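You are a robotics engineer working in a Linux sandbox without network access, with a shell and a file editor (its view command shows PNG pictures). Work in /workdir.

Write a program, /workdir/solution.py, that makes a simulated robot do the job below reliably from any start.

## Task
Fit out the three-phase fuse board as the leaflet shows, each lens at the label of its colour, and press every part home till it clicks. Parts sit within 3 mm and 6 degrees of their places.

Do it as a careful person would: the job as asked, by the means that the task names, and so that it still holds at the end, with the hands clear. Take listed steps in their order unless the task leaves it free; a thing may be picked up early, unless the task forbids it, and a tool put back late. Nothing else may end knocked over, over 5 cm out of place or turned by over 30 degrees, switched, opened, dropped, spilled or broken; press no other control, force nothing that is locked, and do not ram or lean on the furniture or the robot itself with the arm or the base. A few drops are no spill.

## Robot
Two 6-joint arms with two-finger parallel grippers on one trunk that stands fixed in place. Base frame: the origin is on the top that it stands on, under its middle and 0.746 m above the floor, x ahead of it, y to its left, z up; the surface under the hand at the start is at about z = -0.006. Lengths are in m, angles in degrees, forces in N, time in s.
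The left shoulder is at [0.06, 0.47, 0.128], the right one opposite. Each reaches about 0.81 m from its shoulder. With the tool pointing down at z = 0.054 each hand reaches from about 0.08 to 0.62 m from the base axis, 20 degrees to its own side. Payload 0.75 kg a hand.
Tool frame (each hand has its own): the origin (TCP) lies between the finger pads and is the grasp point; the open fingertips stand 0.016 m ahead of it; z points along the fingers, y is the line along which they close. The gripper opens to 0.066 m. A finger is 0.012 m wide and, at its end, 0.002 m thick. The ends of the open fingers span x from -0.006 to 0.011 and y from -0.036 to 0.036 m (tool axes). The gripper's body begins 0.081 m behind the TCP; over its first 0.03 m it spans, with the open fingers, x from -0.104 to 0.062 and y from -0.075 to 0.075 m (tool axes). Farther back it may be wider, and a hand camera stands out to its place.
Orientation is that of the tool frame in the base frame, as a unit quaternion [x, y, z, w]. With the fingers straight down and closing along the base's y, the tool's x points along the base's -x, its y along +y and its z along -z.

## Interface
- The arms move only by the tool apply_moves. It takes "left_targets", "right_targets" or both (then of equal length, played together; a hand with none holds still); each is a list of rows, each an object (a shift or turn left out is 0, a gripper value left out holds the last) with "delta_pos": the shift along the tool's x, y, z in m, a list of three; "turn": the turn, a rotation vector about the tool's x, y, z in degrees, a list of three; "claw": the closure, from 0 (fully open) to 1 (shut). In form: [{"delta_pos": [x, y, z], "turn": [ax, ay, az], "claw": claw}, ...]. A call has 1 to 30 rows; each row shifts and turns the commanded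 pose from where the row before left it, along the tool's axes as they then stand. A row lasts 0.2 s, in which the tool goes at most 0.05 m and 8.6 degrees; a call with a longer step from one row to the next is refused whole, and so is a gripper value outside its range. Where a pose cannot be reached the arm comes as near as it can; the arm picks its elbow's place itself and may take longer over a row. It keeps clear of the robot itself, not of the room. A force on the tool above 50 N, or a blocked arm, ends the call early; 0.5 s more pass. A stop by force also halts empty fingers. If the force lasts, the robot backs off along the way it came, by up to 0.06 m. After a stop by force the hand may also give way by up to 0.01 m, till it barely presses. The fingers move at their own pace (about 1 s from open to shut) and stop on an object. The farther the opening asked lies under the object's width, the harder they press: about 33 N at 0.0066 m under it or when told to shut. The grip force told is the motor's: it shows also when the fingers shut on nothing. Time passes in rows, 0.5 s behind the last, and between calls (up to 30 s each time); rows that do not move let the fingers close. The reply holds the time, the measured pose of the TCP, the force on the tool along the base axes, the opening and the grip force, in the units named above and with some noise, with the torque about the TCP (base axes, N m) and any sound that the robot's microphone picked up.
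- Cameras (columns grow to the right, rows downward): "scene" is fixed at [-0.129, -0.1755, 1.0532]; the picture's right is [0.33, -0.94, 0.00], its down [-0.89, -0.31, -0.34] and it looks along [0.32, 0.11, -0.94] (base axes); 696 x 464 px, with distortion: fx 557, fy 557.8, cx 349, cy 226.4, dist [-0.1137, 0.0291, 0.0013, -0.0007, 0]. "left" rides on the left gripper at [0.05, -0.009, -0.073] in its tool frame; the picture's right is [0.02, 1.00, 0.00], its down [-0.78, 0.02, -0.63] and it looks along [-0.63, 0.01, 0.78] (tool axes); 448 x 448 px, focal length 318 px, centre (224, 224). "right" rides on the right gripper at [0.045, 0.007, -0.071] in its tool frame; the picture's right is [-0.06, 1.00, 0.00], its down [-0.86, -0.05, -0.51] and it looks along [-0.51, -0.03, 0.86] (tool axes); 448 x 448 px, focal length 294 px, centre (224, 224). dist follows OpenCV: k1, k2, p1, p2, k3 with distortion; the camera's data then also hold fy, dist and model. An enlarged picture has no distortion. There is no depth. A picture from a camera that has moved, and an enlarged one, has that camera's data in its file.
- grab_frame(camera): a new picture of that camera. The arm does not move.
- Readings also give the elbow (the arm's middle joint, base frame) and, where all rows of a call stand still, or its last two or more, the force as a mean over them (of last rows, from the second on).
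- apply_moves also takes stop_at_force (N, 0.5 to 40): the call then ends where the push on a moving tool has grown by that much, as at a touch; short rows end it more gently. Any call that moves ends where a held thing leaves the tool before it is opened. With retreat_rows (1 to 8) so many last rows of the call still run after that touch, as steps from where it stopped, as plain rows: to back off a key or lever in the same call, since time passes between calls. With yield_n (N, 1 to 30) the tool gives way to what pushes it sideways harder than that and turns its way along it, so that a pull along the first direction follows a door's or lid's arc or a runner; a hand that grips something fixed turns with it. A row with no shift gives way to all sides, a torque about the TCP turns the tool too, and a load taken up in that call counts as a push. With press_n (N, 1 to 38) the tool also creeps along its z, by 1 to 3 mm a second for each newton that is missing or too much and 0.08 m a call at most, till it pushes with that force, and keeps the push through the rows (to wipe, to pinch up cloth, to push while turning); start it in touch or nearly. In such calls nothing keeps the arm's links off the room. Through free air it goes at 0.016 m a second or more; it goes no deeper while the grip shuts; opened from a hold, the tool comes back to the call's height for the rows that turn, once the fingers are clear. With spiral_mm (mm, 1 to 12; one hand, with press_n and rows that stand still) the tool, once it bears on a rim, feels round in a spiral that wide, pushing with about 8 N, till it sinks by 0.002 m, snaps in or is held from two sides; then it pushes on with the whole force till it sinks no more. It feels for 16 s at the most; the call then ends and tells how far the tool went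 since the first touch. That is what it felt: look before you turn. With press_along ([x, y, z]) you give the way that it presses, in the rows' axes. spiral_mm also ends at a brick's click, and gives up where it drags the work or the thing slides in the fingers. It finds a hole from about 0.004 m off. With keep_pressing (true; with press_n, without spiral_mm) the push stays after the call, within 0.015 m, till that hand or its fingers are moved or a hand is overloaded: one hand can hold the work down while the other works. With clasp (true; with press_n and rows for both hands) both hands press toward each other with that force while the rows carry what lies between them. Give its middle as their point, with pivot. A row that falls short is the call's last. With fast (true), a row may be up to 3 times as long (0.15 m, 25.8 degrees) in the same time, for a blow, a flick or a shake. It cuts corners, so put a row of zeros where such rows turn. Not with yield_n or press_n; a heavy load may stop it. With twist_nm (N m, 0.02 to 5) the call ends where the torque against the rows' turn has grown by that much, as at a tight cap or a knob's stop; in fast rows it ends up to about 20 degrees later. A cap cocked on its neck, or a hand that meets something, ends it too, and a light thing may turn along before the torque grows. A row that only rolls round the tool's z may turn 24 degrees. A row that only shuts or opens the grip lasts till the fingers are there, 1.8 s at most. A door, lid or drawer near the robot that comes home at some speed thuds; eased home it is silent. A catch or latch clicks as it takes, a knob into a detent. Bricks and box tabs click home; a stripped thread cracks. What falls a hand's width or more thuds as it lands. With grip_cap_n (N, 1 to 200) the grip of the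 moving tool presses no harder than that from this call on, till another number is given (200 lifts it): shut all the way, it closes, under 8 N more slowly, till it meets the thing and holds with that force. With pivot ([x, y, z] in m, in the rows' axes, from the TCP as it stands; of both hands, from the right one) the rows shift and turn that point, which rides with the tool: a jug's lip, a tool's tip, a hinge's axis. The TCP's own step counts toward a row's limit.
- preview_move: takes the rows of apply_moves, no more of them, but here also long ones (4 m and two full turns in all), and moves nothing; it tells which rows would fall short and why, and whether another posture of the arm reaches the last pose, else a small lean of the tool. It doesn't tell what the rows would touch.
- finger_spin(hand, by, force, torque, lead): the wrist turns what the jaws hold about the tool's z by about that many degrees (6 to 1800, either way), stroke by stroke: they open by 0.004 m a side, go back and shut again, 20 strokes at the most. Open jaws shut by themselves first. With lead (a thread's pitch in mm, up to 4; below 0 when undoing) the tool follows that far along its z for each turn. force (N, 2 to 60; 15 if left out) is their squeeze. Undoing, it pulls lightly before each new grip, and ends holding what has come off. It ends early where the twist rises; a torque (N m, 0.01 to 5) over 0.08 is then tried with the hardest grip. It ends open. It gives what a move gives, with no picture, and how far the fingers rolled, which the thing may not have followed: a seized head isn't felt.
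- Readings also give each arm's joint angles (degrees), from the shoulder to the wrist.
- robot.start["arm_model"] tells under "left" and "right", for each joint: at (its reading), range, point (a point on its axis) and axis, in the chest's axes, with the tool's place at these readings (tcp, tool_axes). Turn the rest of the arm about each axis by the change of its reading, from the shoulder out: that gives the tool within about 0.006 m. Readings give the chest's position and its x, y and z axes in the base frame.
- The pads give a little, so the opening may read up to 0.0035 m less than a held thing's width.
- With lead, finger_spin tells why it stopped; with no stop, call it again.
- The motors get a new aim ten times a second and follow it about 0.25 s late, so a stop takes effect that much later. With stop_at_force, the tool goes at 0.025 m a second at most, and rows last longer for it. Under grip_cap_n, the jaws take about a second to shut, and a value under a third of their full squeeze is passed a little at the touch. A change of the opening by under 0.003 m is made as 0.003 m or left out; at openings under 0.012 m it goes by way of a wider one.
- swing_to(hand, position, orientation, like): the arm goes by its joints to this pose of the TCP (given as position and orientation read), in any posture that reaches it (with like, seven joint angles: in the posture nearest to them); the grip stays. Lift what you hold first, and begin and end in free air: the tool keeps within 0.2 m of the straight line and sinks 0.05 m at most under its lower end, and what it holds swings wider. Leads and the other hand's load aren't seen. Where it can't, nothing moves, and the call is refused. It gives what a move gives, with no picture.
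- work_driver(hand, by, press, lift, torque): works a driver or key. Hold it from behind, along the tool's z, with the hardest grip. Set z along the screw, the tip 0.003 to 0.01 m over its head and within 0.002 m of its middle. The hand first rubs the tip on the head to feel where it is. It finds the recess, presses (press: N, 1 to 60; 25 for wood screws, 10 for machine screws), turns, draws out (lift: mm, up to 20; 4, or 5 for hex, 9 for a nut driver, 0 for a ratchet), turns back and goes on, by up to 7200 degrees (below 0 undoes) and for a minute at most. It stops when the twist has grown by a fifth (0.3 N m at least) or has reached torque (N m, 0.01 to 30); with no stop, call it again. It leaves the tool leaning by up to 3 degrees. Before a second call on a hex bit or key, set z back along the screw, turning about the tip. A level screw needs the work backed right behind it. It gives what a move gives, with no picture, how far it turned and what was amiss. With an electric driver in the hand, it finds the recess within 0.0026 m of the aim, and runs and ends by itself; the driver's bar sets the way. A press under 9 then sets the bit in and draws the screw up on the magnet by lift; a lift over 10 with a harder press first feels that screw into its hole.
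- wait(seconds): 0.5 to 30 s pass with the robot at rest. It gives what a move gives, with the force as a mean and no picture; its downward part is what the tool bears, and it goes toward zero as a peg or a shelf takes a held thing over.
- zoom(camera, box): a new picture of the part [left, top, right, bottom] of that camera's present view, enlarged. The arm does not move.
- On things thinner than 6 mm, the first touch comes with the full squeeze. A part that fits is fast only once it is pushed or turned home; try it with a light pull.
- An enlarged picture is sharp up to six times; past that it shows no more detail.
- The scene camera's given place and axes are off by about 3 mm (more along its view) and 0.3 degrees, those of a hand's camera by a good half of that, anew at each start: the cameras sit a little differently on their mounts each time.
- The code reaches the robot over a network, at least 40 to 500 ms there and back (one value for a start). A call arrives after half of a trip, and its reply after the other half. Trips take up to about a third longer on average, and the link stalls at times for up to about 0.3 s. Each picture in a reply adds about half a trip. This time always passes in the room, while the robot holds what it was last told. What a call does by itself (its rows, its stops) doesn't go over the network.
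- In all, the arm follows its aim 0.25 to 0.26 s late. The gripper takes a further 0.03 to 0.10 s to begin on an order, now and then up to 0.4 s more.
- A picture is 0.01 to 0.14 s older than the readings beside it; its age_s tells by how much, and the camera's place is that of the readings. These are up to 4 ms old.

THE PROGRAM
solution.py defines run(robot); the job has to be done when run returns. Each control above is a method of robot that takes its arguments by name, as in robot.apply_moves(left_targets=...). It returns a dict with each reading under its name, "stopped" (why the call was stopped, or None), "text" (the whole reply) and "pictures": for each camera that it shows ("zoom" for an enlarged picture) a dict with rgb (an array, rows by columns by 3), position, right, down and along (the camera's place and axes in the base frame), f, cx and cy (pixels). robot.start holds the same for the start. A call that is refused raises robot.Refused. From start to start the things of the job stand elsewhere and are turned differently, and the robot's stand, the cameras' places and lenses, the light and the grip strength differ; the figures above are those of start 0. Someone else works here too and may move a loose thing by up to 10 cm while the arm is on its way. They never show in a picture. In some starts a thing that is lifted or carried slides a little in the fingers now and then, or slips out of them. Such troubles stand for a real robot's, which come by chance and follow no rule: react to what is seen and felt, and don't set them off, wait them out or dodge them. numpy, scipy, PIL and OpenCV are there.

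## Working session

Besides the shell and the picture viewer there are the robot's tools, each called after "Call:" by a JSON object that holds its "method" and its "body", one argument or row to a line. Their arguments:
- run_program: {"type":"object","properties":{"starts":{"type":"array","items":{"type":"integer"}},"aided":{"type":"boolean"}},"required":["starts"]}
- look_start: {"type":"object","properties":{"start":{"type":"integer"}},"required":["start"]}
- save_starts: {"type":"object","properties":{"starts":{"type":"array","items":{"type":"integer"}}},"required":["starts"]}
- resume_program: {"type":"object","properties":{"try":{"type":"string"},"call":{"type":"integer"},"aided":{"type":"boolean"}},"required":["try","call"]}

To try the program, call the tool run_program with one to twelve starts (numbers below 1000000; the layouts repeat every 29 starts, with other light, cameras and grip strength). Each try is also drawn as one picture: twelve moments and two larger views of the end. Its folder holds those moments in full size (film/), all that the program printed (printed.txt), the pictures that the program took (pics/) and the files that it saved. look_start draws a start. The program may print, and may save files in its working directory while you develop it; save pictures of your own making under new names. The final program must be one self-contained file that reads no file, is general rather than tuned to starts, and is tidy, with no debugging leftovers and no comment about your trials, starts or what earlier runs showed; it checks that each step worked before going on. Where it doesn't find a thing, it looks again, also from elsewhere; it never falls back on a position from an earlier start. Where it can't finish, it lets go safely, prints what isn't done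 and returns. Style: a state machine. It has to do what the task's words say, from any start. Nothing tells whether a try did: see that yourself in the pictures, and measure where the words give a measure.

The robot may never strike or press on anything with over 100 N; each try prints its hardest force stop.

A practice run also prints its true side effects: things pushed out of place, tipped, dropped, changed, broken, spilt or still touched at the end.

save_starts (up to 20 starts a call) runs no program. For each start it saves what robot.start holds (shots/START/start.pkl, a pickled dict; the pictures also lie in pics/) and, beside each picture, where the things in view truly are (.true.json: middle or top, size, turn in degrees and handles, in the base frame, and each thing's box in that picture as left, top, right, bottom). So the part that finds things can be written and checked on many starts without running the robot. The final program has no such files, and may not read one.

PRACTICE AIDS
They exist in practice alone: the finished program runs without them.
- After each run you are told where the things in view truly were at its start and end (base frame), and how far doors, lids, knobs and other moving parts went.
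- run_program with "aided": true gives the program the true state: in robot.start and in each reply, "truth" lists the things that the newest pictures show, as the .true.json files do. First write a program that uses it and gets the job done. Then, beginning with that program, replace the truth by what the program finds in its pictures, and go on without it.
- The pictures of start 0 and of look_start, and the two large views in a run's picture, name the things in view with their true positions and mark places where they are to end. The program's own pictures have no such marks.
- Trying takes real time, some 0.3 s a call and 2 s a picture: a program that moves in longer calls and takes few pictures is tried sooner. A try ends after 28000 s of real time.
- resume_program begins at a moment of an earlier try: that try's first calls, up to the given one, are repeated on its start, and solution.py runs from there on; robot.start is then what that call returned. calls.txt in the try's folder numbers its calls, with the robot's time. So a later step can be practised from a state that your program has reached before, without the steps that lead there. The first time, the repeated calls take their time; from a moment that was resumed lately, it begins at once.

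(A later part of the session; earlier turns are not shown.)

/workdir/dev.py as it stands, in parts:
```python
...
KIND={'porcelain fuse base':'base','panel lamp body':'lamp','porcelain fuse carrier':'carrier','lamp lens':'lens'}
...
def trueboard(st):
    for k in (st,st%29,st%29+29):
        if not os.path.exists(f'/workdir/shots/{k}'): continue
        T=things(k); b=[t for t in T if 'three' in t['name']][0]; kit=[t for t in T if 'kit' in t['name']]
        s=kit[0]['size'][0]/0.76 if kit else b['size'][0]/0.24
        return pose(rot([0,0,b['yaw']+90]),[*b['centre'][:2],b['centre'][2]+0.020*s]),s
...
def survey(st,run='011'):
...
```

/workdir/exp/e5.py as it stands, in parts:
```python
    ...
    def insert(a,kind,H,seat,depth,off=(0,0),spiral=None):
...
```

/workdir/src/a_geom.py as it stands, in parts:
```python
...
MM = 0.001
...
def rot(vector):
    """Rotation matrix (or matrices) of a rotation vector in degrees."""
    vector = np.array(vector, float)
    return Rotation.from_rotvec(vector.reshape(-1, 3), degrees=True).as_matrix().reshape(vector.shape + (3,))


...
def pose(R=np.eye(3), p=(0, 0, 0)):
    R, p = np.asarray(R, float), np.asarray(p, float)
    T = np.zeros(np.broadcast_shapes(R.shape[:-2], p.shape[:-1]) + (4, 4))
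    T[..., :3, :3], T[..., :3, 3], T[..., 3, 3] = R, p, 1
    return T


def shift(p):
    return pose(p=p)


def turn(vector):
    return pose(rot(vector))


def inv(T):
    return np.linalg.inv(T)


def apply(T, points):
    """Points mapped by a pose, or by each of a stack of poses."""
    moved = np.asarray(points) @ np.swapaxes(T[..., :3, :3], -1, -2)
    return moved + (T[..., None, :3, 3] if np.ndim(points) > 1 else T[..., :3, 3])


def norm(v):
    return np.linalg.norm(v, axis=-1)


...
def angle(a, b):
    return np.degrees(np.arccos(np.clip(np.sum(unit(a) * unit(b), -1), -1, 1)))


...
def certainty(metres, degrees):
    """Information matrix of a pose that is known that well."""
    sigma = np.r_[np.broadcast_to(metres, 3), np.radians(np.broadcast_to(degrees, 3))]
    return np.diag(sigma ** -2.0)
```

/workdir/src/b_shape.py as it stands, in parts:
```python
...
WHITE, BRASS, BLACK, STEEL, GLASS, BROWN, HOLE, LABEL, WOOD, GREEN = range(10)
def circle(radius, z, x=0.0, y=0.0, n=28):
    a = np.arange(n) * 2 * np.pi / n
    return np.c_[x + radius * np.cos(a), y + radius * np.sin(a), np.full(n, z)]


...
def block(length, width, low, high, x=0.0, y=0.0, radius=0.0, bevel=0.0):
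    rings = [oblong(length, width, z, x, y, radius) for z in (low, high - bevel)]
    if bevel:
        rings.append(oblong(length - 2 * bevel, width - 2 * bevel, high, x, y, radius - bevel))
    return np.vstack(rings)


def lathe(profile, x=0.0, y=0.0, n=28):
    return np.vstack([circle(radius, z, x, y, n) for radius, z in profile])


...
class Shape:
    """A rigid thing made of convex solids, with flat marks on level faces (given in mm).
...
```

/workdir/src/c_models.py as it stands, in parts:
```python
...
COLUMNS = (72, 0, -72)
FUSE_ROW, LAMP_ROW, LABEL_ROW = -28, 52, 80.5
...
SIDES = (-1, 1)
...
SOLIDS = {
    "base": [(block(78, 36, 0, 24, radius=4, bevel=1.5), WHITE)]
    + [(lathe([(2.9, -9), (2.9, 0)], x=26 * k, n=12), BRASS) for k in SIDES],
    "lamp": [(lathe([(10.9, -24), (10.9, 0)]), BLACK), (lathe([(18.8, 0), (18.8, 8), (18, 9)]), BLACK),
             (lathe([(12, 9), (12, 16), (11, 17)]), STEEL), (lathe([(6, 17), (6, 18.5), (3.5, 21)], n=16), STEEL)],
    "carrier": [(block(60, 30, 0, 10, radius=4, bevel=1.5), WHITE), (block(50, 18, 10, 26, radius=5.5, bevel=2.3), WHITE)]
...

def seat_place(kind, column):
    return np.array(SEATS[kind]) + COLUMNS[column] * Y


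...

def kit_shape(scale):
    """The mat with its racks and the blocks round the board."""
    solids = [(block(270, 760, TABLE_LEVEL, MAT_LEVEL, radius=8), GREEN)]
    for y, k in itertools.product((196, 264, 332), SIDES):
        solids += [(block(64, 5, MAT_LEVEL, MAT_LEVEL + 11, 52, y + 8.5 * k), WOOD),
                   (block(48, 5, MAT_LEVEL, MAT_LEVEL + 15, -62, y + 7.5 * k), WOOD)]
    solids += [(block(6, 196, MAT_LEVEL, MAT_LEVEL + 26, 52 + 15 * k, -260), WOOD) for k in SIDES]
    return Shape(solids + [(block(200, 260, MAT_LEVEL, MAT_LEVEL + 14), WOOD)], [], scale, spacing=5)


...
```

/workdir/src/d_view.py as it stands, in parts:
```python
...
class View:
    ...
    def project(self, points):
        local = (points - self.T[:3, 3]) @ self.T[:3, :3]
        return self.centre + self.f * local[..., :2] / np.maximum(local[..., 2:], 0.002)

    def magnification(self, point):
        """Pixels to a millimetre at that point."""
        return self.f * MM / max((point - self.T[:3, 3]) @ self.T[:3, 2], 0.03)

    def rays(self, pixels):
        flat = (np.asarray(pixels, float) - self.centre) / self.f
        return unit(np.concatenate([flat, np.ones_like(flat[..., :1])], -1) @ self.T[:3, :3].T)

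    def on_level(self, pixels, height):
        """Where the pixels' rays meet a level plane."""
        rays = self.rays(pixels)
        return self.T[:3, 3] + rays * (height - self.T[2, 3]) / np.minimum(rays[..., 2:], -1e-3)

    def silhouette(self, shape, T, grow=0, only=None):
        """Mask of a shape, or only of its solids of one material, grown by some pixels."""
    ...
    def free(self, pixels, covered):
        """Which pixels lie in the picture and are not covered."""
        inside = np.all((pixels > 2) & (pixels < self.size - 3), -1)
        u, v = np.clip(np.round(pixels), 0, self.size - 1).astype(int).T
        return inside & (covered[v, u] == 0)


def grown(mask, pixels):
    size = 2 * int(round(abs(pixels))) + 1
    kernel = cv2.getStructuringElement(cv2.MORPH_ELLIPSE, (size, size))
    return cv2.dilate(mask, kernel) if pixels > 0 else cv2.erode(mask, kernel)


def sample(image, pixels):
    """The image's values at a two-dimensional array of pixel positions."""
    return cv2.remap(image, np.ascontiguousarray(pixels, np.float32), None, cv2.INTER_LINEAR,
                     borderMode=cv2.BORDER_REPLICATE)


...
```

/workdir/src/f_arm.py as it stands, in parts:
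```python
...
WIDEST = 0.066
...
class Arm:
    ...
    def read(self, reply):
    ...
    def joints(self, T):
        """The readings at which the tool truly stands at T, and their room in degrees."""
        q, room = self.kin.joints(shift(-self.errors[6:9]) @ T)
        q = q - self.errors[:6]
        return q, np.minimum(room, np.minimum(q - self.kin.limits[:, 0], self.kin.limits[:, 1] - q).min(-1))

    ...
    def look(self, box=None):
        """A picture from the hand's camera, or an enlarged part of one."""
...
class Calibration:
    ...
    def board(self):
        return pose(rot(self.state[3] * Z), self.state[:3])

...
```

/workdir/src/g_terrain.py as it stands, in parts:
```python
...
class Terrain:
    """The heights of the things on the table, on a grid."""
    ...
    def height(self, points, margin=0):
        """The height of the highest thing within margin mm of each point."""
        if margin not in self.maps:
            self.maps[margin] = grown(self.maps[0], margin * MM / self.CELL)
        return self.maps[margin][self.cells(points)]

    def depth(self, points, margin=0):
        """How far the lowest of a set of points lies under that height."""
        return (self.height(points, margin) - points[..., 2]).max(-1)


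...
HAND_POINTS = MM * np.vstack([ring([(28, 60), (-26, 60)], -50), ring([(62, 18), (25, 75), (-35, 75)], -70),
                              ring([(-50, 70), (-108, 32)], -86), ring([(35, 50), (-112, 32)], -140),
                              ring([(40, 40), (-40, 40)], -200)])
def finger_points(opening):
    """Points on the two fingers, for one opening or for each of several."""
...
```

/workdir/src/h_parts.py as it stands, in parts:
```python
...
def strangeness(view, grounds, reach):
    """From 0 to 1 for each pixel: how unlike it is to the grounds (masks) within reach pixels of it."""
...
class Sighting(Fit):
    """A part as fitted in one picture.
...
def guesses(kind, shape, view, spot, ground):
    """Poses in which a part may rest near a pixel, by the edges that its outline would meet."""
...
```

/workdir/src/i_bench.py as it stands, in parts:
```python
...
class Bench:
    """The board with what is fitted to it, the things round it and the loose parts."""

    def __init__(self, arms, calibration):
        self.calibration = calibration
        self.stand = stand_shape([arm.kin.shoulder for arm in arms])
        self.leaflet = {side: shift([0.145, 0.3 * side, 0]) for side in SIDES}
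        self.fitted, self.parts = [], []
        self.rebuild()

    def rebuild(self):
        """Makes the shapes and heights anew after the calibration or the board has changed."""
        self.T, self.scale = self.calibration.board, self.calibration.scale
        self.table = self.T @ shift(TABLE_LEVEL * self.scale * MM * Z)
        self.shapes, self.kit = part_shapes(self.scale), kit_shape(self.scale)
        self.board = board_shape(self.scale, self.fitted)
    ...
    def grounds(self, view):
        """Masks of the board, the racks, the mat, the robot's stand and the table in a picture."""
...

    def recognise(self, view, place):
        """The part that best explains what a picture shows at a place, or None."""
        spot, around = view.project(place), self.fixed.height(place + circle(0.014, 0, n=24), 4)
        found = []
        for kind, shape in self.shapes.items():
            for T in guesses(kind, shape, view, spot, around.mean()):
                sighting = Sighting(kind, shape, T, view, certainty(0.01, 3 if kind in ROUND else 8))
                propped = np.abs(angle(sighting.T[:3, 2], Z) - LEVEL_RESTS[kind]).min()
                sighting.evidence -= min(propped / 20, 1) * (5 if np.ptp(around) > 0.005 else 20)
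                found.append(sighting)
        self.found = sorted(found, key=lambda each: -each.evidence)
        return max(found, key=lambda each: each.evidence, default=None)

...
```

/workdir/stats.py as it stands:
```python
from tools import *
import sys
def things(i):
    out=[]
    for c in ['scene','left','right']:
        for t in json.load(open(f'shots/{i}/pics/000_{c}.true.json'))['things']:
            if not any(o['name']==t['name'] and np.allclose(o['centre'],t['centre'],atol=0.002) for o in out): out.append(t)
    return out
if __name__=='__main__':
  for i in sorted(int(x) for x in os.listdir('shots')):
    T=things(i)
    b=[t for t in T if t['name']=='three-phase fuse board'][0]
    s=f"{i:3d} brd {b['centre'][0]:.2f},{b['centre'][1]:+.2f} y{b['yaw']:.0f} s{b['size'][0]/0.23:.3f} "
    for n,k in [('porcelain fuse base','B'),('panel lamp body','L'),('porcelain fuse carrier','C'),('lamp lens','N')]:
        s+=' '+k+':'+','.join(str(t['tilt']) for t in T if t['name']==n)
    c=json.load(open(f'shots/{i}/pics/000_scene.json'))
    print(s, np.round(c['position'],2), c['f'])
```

```bash
cd /workdir && python3 - <<'EOF'
import re
p='src/i_bench.py'; s=open(p).read()
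s=s[:s.index('    def recognise(')]
s=s.replace('''    """The board with what is fitted to it, the things round it and the loose parts."""
''','''    """The board with what is fitted to it, the things round it and the loose parts.

    doubt tells for each of some places on the table how likely an unknown part lies there.
    """

    PLACES = np.array(list(itertools.product(np.arange(0.0, 0.67, 0.02), np.arange(-0.68, 0.69, 0.02), [0.01])))
''')
s=s.replace('''        self.fitted, self.parts = [], []
        self.rebuild()
''','''        self.fitted, self.parts = [], []
        self.rebuild()
        beyond_mat = np.abs(apply(inv(self.T), self.PLACES)[:, :2]) - np.array([0.135, 0.38]) * self.scale
        self.doubt = np.exp(-(norm(np.maximum(beyond_mat, 0)) / 0.1) ** 2) + 0.03
''')
s+='''    def seat(self, kind, column):
        """A part's place in the board's frame."""
        return shift(seat_place(kind, column) * self.scale * MM)

    def middle(self, part):
        return apply(part.T, self.shapes[part.kind].middle)

    def clutter(self, but=None):
        return [(self.shapes[part.kind], part.T) for part in self.parts if part is not but]

    def suspect(self, place, spread, weight):
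        """Notes that a part may lie about there."""
        self.doubt = self.doubt + weight * np.exp(-(norm(self.PLACES[:, :2] - place[:2]) / spread) ** 2)

    def likeliest(self, sides):
        """The place from which a look promises most, for parts that were laid out on these sides of the board."""
        open_ground = self.fixed.height(self.PLACES) < self.T[2, 3] + 0.06
        across = apply(inv(self.T), self.PLACES)[:, 1]
        doubt = self.doubt * open_ground * np.where(np.any([across * side > -0.05 for side in sides], 0), 1, 0.2)
        distances = norm(self.PLACES[::3, None] - self.PLACES)
        return self.PLACES[::3][np.argmax(np.exp(-(distances / 0.13) ** 2) @ doubt * open_ground[::3])]

    def recognise(self, view, place):
        """The part that best explains what a picture shows at a place, or None."""
        spot, around = view.project(place), self.fixed.height(place + circle(0.014, 0, n=24), 4)
        found = []
        for kind, shape in self.shapes.items():
            for T in guesses(kind, shape, view, spot, np.percentile(around, 25)):
                sighting = Sighting(kind, shape, T, view, certainty([0.01, 0.01, 0.006], 3 if kind in ROUND else 8))
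                propped = np.abs(angle(sighting.T[:3, 2], Z) - LEVEL_RESTS[kind]).min()
                sighting.evidence -= min(propped / 20, 1) * (5 if np.ptp(around) > 0.005 else 20)
                found.append(sighting)
        best = max(found, key=lambda each: each.evidence, default=None)
        if best: note('recognise', best.kind, angle(best.T[:3, 2], Z), best.score, best.evidence, best.share, place); show(view, [(self.shapes[best.kind], best.T)], 'zoom')  #D
        if best is None or best.score < 0.66 or best.evidence < 30 or best.share < 0.7:
            return None
        hull, ray = apply(best.T, self.shapes[best.kind].hull), view.rays(spot)
        rise = np.clip(0, self.fixed.depth(hull, -6), self.fixed.depth(hull, 6) + 0.004)
        best.T = shift(ray * rise / ray[2]) @ best.T
        return best

    def add(self, part):
        """Takes a sighting into the list, in place of an older one of the same part."""
        def same(other):
            distance = norm(self.middle(other) - self.middle(part))
            return distance < 0.012 or other.kind == part.kind and distance < 0.02

        self.parts = [other for other in self.parts if not same(other)] + [part]

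    def scan(self, view, focus):
        """Brings the loose parts round focus up to date from a picture, and from enlargements of what stands out in it."""
        size = view.magnification(focus)
        view.strange = strangeness(view, self.grounds(view), 10)
        view.strange[np.max([view.silhouette(*card, 3) for card in self.cards], 0) > 0] = 0
        everywhere = np.moveaxis(np.mgrid[:view.size[1], :view.size[0]][::-1], 0, -1)
        unexplained = view.strange * (norm(view.on_level(everywhere, focus[2]) - focus) < 0.22)
        unexplained[view.silhouette(print_shape(self.scale), self.T, 3 * size) > 0] = 0
        for kind, column in self.fitted:
            unexplained[view.silhouette(self.shapes[kind], self.T @ self.seat(kind, column), 6 * size) > 0] = 0
        for part in list(self.parts):
            mask = view.silhouette(self.shapes[part.kind], part.T)
            near = norm(self.middle(part) - focus) < 0.15
            if near and mask.sum() > 500 * size ** 2 and not (mask & view.covered).any() and view.strange[mask > 0].mean() < 0.25:
                note('gone', part.kind, self.middle(part), view.strange[mask > 0].mean())  #D
                self.parts.remove(part)
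                self.suspect(self.middle(part), 0.1, 1)
            else:
                unexplained[grown(mask, 6 * size) > 0] = 0
        show(view, self.clutter() + [(self.kit, self.T)], 'scan', unexplained)  #D
        in_view = view.free(view.project(self.PLACES), grown(view.covered, 25 * size))
        nearness = np.exp(-(norm(self.PLACES - focus) / 0.22) ** 6)
        self.doubt = self.doubt * (1 - nearness * np.where(in_view, 0.93, 0.3))
        for _ in range(14):
            blurred = cv2.GaussianBlur(unexplained, (0, 0), 6 * size)
            v, u = np.unravel_index(blurred.argmax(), blurred.shape)
            if blurred[v, u] < 0.55:
                break
            ray = view.on_level([u, v], self.table[2, 3] + np.arange(0.12, 0.009, -0.002)[:, None])
            place = ray[np.argmax(ray[:, 2] < self.fixed.height(ray) + 0.014)]
            half = min(0.06 / MM * view.magnification(place), 150)
            middle = np.clip([u, v], half + 1, view.size - half - 2)
            close = view.arm.look([*(middle - half), *(middle + half)])
            close.strange = sample(view.strange, view.project(view.T[:3, 3] + close.rays(everywhere)))
            part = self.recognise(close, place)
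            cv2.circle(unexplained, (int(u), int(v)), int((10 if part else 22) * size), 0, -1)
            if part:
                self.add(part)
                unexplained[view.silhouette(self.shapes[part.kind], part.T, 5 * size) > 0] = 0
            else:
                self.oddities.append(place)
                self.suspect(place, 0.03, 8 * 0.35 ** np.sum(norm(np.array(self.oddities) - place) < 0.04))
'''
s=s.replace("self.fitted, self.parts = [], []","self.fitted, self.parts, self.oddities = [], [], []")
open(p,'w').write(s)

p='src/c_models.py'; s=open(p).read()
s=s.replace('''def kit_shape(scale):''','''def print_shape(scale):
    """The labels and the lamps' holes on the board."""
    return Shape([(block(11, 40, -1, 0, LABEL_ROW, y), LABEL) for y in COLUMNS]
                 + [(lathe([(11.3, -1), (11.3, 0)], LAMP_ROW, y), HOLE) for y in COLUMNS], [], scale, spacing=20)


def kit_shape(scale):''')
s=s.replace('''

def seat_place(''','''ENTRY = {"base": 9, "lamp": 24, "carrier": 13, "lens": 12}  # the height over its seat at which a part enters it


def seat_place(''')
open(p,'w').write(s)
EOF
cat > src/j_routes.py <<'EOF'


# ---------------------------------------------------------------- choosing grasps and routes

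PAD = np.array([2.7, 0, 13]) * MM  # where a part is held between the fingers
CLEARANCE = 0.011                  # by so much the fingers open wider than a part
STANDOFF = 0.045                   # from so far back the hand looks at a part before it takes it
ROUND_ABOUT = range(-180, 180, 15)
FROM_ABOVE = range(-60, 61, 10)
FROM_BELOW = range(120, 241, 15)

# Where the pads' middle lies on the part, the axis along which they close, the width there, the
# height that the fingertips keep above, the hand's turns about that axis, and a penalty.
HOLDS = {
    "base": [((0, 0, 13), Y, 36, 2, FROM_ABOVE, 0), ((0, 0, 19), Y, 36, 2, FROM_ABOVE, 1.5), ((0, 0, 10), Y, 36, 2, FROM_BELOW, 1)]
    + [((24 * k, 0, 14), Y, 36, 2, ROUND_ABOUT, 3) for k in SIDES]
    + [((0, 9, 12), k * Z, 24, 0, range(-45, 46, 15), 1) for k in SIDES],
    "carrier": [((0, 0, 17), Y, 18, 12, range(-40, 41, 10), 0), ((0, 0, 18), X, 50, 12.5, FROM_ABOVE, 1),
                ((0, 0, 5), Y, 30, 1.5, FROM_ABOVE, 2), ((0, 0, 5), Y, 30, 0, FROM_BELOW, 1),
                ((0, 0, 5), X, 60, 0.5, ROUND_ABOUT, 2)],
    "lamp": [((0, 0, 5), Y, 37.6, 1.5, FROM_ABOVE, 0), ((0, 0, 14), Y, 24, 10.3, range(-40, 41, 10), 0.5),
             ((0, 0, -13), Y, 21.8, -24, range(90, 271, 15), 1)],
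    "lens": [((0, 0, 6.5), Y, 33.2, 2, FROM_ABOVE, 0), ((0, 0, 6.5), Y, 33.2, 0, range(75, 286, 15), 0)]}
# The tilt at which a part may be let go on the table, the tilt at which it comes to rest, and a penalty.
RELEASES = {"base": ((14, 29, 1), (29, 29, 0), (42, 29, 2)), "carrier": ((25, 43, 2), (43, 43, 0), (111, 111, 0), (130, 111, 2)),
            "lamp": ((0, 0, 0), (70, 70, 4)), "lens": ((0, 0, 0),)}
# The height of the fingertips and their opening when they press on a part from above.
PRESSES = {"base": (24, 0), "lamp": (9, 27), "carrier": (26, 0), "lens": (23.7, 14)}
SET_DOWN_COST, HAND_OVER_COST = 8, 22


def grasps(kind, scale):
    """The tool's poses in a part's frame, with the part's width and a penalty for each."""
    found = []
    for centre, closing, width, floor, pitches, penalty in HOLDS[kind]:
        for pitch in pitches:
            approach = rot(pitch * closing) @ (-Y if closing[2] else -Z)
            R = np.c_[np.cross(closing, approach), closing, approach]
            lowest = centre[2] * scale + 4 * approach[2] - 4.75 * abs(R[2, 0])
            place = np.array(centre) * scale + max(floor * scale - lowest, 0) * Z
            found.append((pose(R, place * MM) @ shift(-PAD), width * scale * MM, penalty))
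    return [np.array(column) for column in zip(*found)]


def lean(tools):
    return angle(tools[..., :3, 2], -Z)


def effort(arm, tools, openings, fixed, loose=None):
    """How awkward each of these tool poses is: infinite where it is out of reach or blocked."""
    openings = np.broadcast_to(np.minimum(openings, WIDEST), tools.shape[:-2])
    costs = np.full(openings.shape, np.inf)
    wrists = apply(tools, -arm.kin.lengths[2] * Z) - arm.kin.shoulder
    near = (norm(wrists) < arm.kin.lengths[:2].sum()) & (wrists[..., 0] > 0.01) & (wrists[..., 2] > -0.08)
    if not near.any():
        return costs
    tools, openings = tools[near], openings[near]
    q, room = arm.joints(tools)
    for beside in (shift(STANDOFF * Z) @ tools, tools @ shift(-STANDOFF * Z)):
        other, other_room = arm.joints(beside)
        room = np.minimum(np.minimum(room, other_room), 50 - np.abs(other - q).max(1))
    fingers, hand = apply(tools, finger_points(openings)), apply(tools, HAND_POINTS)
    cost = 0.3 * np.maximum(12 - room, 0) + 0.1 * np.maximum(30 - q[:, 4], 0)
    cost += np.clip(fixed.depth(fingers, 5) / 0.002, 0, 3) + np.clip(fixed.depth(hand, 18) / 0.005 + 3, 0, 3)
    if loose is not None:
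        cost += np.clip(loose.depth(fingers) / 0.0012, 0, 25) + np.clip(loose.depth(fingers, 4) / 0.004, 0, 3)
        cost += np.clip(loose.depth(hand, 12) / 0.0003 + 10, 0, 200)
    blocked = (room < 2.5) | (fixed.depth(fingers) > 0.001) | (fixed.depth(hand, 12) > -0.005)
    costs[near] = np.where(blocked, np.inf, cost)
    return costs


class Options:
    """What it costs an arm that holds a part in certain ways to fit it, to set it down or to offer it to the other hand."""

    def __init__(self, routes, arm, holds, widths):
        bench, openings = routes.bench, widths + CLEARANCE
        turned = routes.turns[:, None] @ holds
        tools = routes.seats[:, None, None] @ turned
        sight = angle((tools @ arm.mount)[..., :3, 2], -Z)
        off_centre = norm(apply(holds, PAD)[:, :2])
        self.seat = (effort(arm, tools, openings, bench.fixed) + 10 * (lean(tools) / 45) ** 2
                     + 0.25 * np.maximum(sight - 50, 0) + np.where((lean(tools) > 52) | (off_centre > 0.01), np.inf, 0))
        tools = routes.releases[:, None, None] @ turned
        self.release = effort(arm, tools, openings, bench.fixed) + 2 * (lean(tools) / 45) ** 2
        self.offer = routes.meeting_effort(arm, holds)
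        others = routes.takers
        crossed = np.abs(holds[:, None, :3, 1] @ others[:, :3, 1].T)[:, 0] < 0.3
        apart = norm(apply(holds, PAD)[:, None] - apply(others, PAD)) > 0.021
        self.clash = np.where((crossed | apart) & (angle(holds[:, None, :3, 2], others[:, :3, 2]) > 118), 0, np.inf)


class Routes:
    """The ways by which a part of one kind gets to a seat: straight, by way of the table or by way of the other hand."""

    def __init__(self, kind, bench, arms):
        self.kind, self.bench, self.arms, self.shape = kind, bench, arms, bench.shapes[kind]
        self.holds, self.widths, self.penalties = grasps(kind, bench.scale)
        self.turns = turn(np.arange(0, 360, 15 if kind in ROUND else 180)[:, None] * Z)
        self.seats = np.array([bench.T @ bench.seat(kind, column) for column in range(3)])
        self.releases, self.rests, self.risks = self.placements()
        spins = turn(np.arange(0, 360, 90 if kind in ROUND else 180)[:, None] * Z)
        self.takers = (spins[:, None] @ self.holds).reshape(-1, 4, 4)
        self.meetings = pose([rot(a * Z) @ rot(b * X) @ rot(c * Z) for a in range(0, 360, 45) for b in range(15, 180, 30)
                              for c in range(0, 360, 30)], [0.25, 0, 0.22])
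        self.options = {arm: Options(self, arm, self.holds, self.widths) for arm in arms}
        self.taking = {arm: self.meeting_effort(arm, self.takers) for arm in arms}
        self.regaining = {arm: self.picking(arm, self.rests).min(1) for arm in arms}

    def other(self, arm):
        return self.arms[1 - self.arms.index(arm)]

    def placements(self):
        """Poses in which the part can be let go on level ground, those in which it then rests, and their penalties."""
        fixed, shape = self.bench.fixed, self.shape
        spots = np.array(list(itertools.product(np.arange(0.11, 0.42, 0.025), np.arange(-0.3, 0.31, 0.05), [0])))
        margin = int(shape.radius / MM) + 6
        spots[:, 2] = fixed.height(spots, margin)
        spots = spots[(spots[:, 2] - fixed.height(spots, -margin) < MM) & (spots[:, 2] < self.bench.T[2, 3] - 0.02)]

        def resting(spot, yaw, tilt):
            R = rot(yaw * Z) @ rot(tilt * X)
            return pose(R, spot - R @ shape.middle - np.min((shape.hull - shape.middle) @ R[2]) * Z)

        found = [(resting(spot, yaw, release), resting(spot, yaw, rest), risk) for spot in spots
                 for release, rest, risk in RELEASES[self.kind] for yaw in range(0, 360 if release else 1, 30)]
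        return [np.array(column) for column in zip(*found)]

    def meeting_effort(self, arm, holds):
        tools = self.meetings[:, None] @ holds
        inward = -tools[..., 1, 2] * np.sign(arm.kin.shoulder[1])
        return effort(arm, tools, WIDEST, self.bench.fixed) + np.where(inward > 0.6, 2 * (lean(tools) / 90) ** 2, np.inf)

    def picking(self, arm, poses, loose=None):
        """The cost of taking a part that lies in each of these poses, for each turn and hold."""
        tools = poses[:, None, None] @ self.turns[:, None] @ self.holds
        return effort(arm, tools, self.widths + CLEARANCE, self.bench.fixed, loose) + 2 * (lean(tools) / 45) ** 2 + self.penalties

    def onward(self, part, column):
        """What is left to do, as a cost: for each arm and hold, for each placement, and for each arm as a taker."""
        taken = np.zeros(len(self.rests), bool)
        for shape, T in self.bench.clutter(but=part):
            taken |= norm(apply(self.rests, self.shape.middle) - apply(T, shape.middle)) < shape.radius + self.shape.radius + 0.03
        holding = {arm: options.seat[column].min(0) for arm, options in self.options.items()}
        for _ in range(4):
            lying = np.min([(self.regaining[arm] + holding[arm]).min(1) for arm in self.arms], 0)
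            lying = np.where(taken, np.inf, lying + self.risks + SET_DOWN_COST)
            taking = {arm: self.taking[arm] + np.resize(holding[arm] + self.penalties, len(self.takers)) + HAND_OVER_COST
                      for arm in self.arms}
            for arm, options in self.options.items():
                by_table = (options.release.min(1) + lying[:, None]).min(0)
                by_hand = (options.offer + (taking[self.other(arm)][:, None] + options.clash).min(2)).min(0)
                holding[arm] = np.min([holding[arm], by_table, by_hand], 0)
        return holding, lying, taking

    def best_pick(self, part, column):
        """The cost, the arm, the hold and its width with which a loose part is best taken for a seat."""
        holding = self.onward(part, column)[0]
        loose = Terrain(-1, self.bench.clutter(but=part))
        costs = np.array([self.picking(arm, part.T[None], loose)[0] + holding[arm] for arm in self.arms])
        arm, spin, hold = np.unravel_index(costs.argmin(), costs.shape)
        return costs.min(), self.arms[arm], self.turns[spin] @ self.holds[hold], self.widths[hold]

    def next_steps(self, part, column, arm, hold, width):
        """For a held part, the cost and the part's pose of the best way to fit it, to set it down and to offer it.

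        The last comes with the other hand's hold and its width.
        """
        _, lying, taking = self.onward(part, column)
        options = Options(self, arm, hold[None], np.array([width]))
        seat = options.seat[column, :, 0]
        tools = self.releases[:, None] @ self.turns @ hold
        release = (effort(arm, tools, width + CLEARANCE, self.bench.fixed, Terrain(-1, self.bench.clutter(but=part)))
                   + 2 * (lean(tools) / 45) ** 2 + np.minimum(lying, 500)[:, None])
        offer = options.offer + taking[self.other(arm)] + options.clash
        spot, spin = np.unravel_index(release.argmin(), release.shape)
        meeting, taker = np.unravel_index(offer.argmin(), offer.shape)
        return ((seat.min(), self.turns[seat.argmin()]), (release.min(), self.releases[spot] @ self.turns[spin]),
                (offer.min(), self.meetings[meeting], self.takers[taker], self.widths[taker % len(self.widths)]))
EOF
cat > exp/t_plan.py <<'EOF'
import sys,time; sys.path.insert(0,'/workdir')
from dev import *
np.set_printoptions(precision=2)
class P: pass
def desc(G):
    c=apply(G,PAD)/MM; ax='xyz'[np.abs(G[:3,1]).argmax()]
    return f"{ax}({c[0]:.0f},{c[2]:.0f})p{angle(G[:3,2],-Z):.0f}"
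for st in map(int,sys.argv[1:]):
    cal,V,tr=survey(st); b=Bench(cal.arms,cal); off=b.T[:3,3]-trueboard(st)[0][:3,3]
    for t in tr:
        if t['name'] in KIND:
            p=P(); p.kind=KIND[t['name']]; R=rot([0,0,t['yaw']+90])@rot([t['tilt'],0,0]); p.T=pose(R,t['centre']+off-R@b.shapes[p.kind].middle); p.tilt=t['tilt']; b.parts.append(p)
    print('start',st,b.T[:3,3])
    for kind in SOLIDS:
        t0=time.time(); r=Routes(kind,b,cal.arms); t1=time.time()
        for col,p in enumerate([p for p in b.parts if p.kind==kind][:3]):
            T0=p.T; out=[]
            c,arm,G,w=r.best_pick(p,col); out.append(f'{c:.1f} pick {arm.side[0]} {desc(G)} l{lean(p.T@G):.0f}')
            for _ in range(4):
                o=r.next_steps(p,col,arm,G,w); k=np.argmin([x[0] for x in o])
                if k==0: out.append(f'seat {o[0][0]:.1f}'); break
                if k==1:
                    Q=o[1][1]; tl=angle(Q[:3,2],Z); out.append(f'down {Q[:2,3]} t{tl:.0f} l{lean(Q@G):.0f}')
                    i=np.argmin([min(np.abs(R@s-Q).max() for s in r.turns) for R in r.releases]); p.T=r.rests[i]
                    c,arm,G,w=r.best_pick(p,col); out.append(f'{arm.side[0]} {desc(G)} l{lean(p.T@G):.0f}')
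                else:
                    _,M,G2,w=o[2]; out.append(f'HAND l{lean(M@G):.0f}/{lean(M@G2):.0f} {desc(G2)}'); arm=r.other(arm); G=G2
            p.T=T0; print('  ',kind,p.tilt,'c',col,' > '.join(out))
        print('     t',round(t1-t0,1),round(time.time()-t1,1),len(r.releases))
EOF
cat >> dev.py <<'EOF'
def note(*a): pass
def show(*a): pass
EOF
python3 exp/t_plan.py 14 28
```

```text
start 14 [ 0.36 -0.07  0.05]
   base 29 c 0 3.2 pick l y(0,13)p0 l29 > seat 0.0
   base 90 c 1 17.4 pick l z(0,12)p90 l30 > down [0.11 0.1 ] t42 l55 > r y(0,13)p0 l29 > seat 0.0
   base 0 c 2 9.7 pick l y(0,13)p0 l0 > down [0.11 0.05] t29 l29 > r y(0,13)p0 l29 > seat 0.0
     t 7.0 1.3 1728
   lamp 0 c 0 0.6 pick r y(0,6)p10 l10 > seat 0.5
   lamp 70 c 1 4.4 pick r x(0,7)p20 l50 > seat 2.0
   lamp 0 c 2 0.0 pick r y(0,5)p0 l0 > seat 0.0
     t 10.3 1.1 819
   carrier 114 c 0 14.0 pick r x(0,19)p60 l54 > down [ 0.11 -0.1 ] t43 l17 > l y(0,17)p0 l43 > seat 0.0
   carrier 180 c 1 26.1 pick l x(0,5)p150 l30 > down [0.16 0.31] t111 l39 > l x(0,19)p60 l51 > down [0.11 0.05] t43 l17 > r x(0,18)p10 l33 > seat 0.5
   carrier 111 c 2 23.8 pick l x(0,5)p105 l6 > down [ 0.11 -0.11] t111 l6 > l x(0,6)p75 l36 > down [0.16 0.2 ] t43 l32 > r y(0,17)p0 l43 > seat 0.0
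     t 5.7 1.7 2592
   lens 0 c 0 0.6 pick r y(-0,7)p10 l10 > seat 0.5
   lens 0 c 1 0.0 pick r y(0,6)p0 l0 > seat 0.0
   lens 0 c 2 0.0 pick r y(0,6)p0 l0 > seat 0.0
     t 1.6 0.3 67
start 28 [ 0.32 -0.05  0.05]
   base 22 c 0 3.7 pick l y(0,12)p10 l24 > seat 0.5
   base 0 c 1 0.6 pick l y(0,12)p10 l10 > seat 0.5
   base 0 c 2 9.7 pick l y(0,12)p0 l0 > down [ 0.11 -0.2 ] t29 l29 > r y(0,12)p0 l29 > seat 0.0
     t 5.1 0.9 1224
   lamp 0 c 0 0.6 pick r y(0,6)p10 l10 > seat 0.5
   lamp 0 c 1 0.0 pick r y(0,5)p0 l0 > seat 0.0
   lamp 5 c 2 0.0 pick r y(0,5)p0 l5 > seat 0.0
     t 8.3 0.9 650
   carrier 111 c 0 13.7 pick l x(0,18)p60 l51 > down [0.11 0.15] t43 l17 > l y(0,16)p0 l43 > seat 0.0
   carrier 111 c 1 23.8 pick l x(0,5)p105 l6 > down [0.11 0.15] t111 l6 > l x(0,18)p60 l51 > down [0.11 0.15] t43 l17 > r y(0,16)p0 l43 > seat 0.0
   carrier 0 c 2 5.0 pick r x(0,17)p20 l20 > seat 2.0
     t 4.4 1.0 2064
   lens 0 c 0 0.6 pick r y(0,7)p10 l10 > seat 0.5
   lens 154 c 1 27.2 pick r x(0,6)p150 l21 > seat inf
   lens 0 c 2 0.0 pick r y(0,6)p0 l0 > seat 0.0
     t 1.4 0.2 57
```

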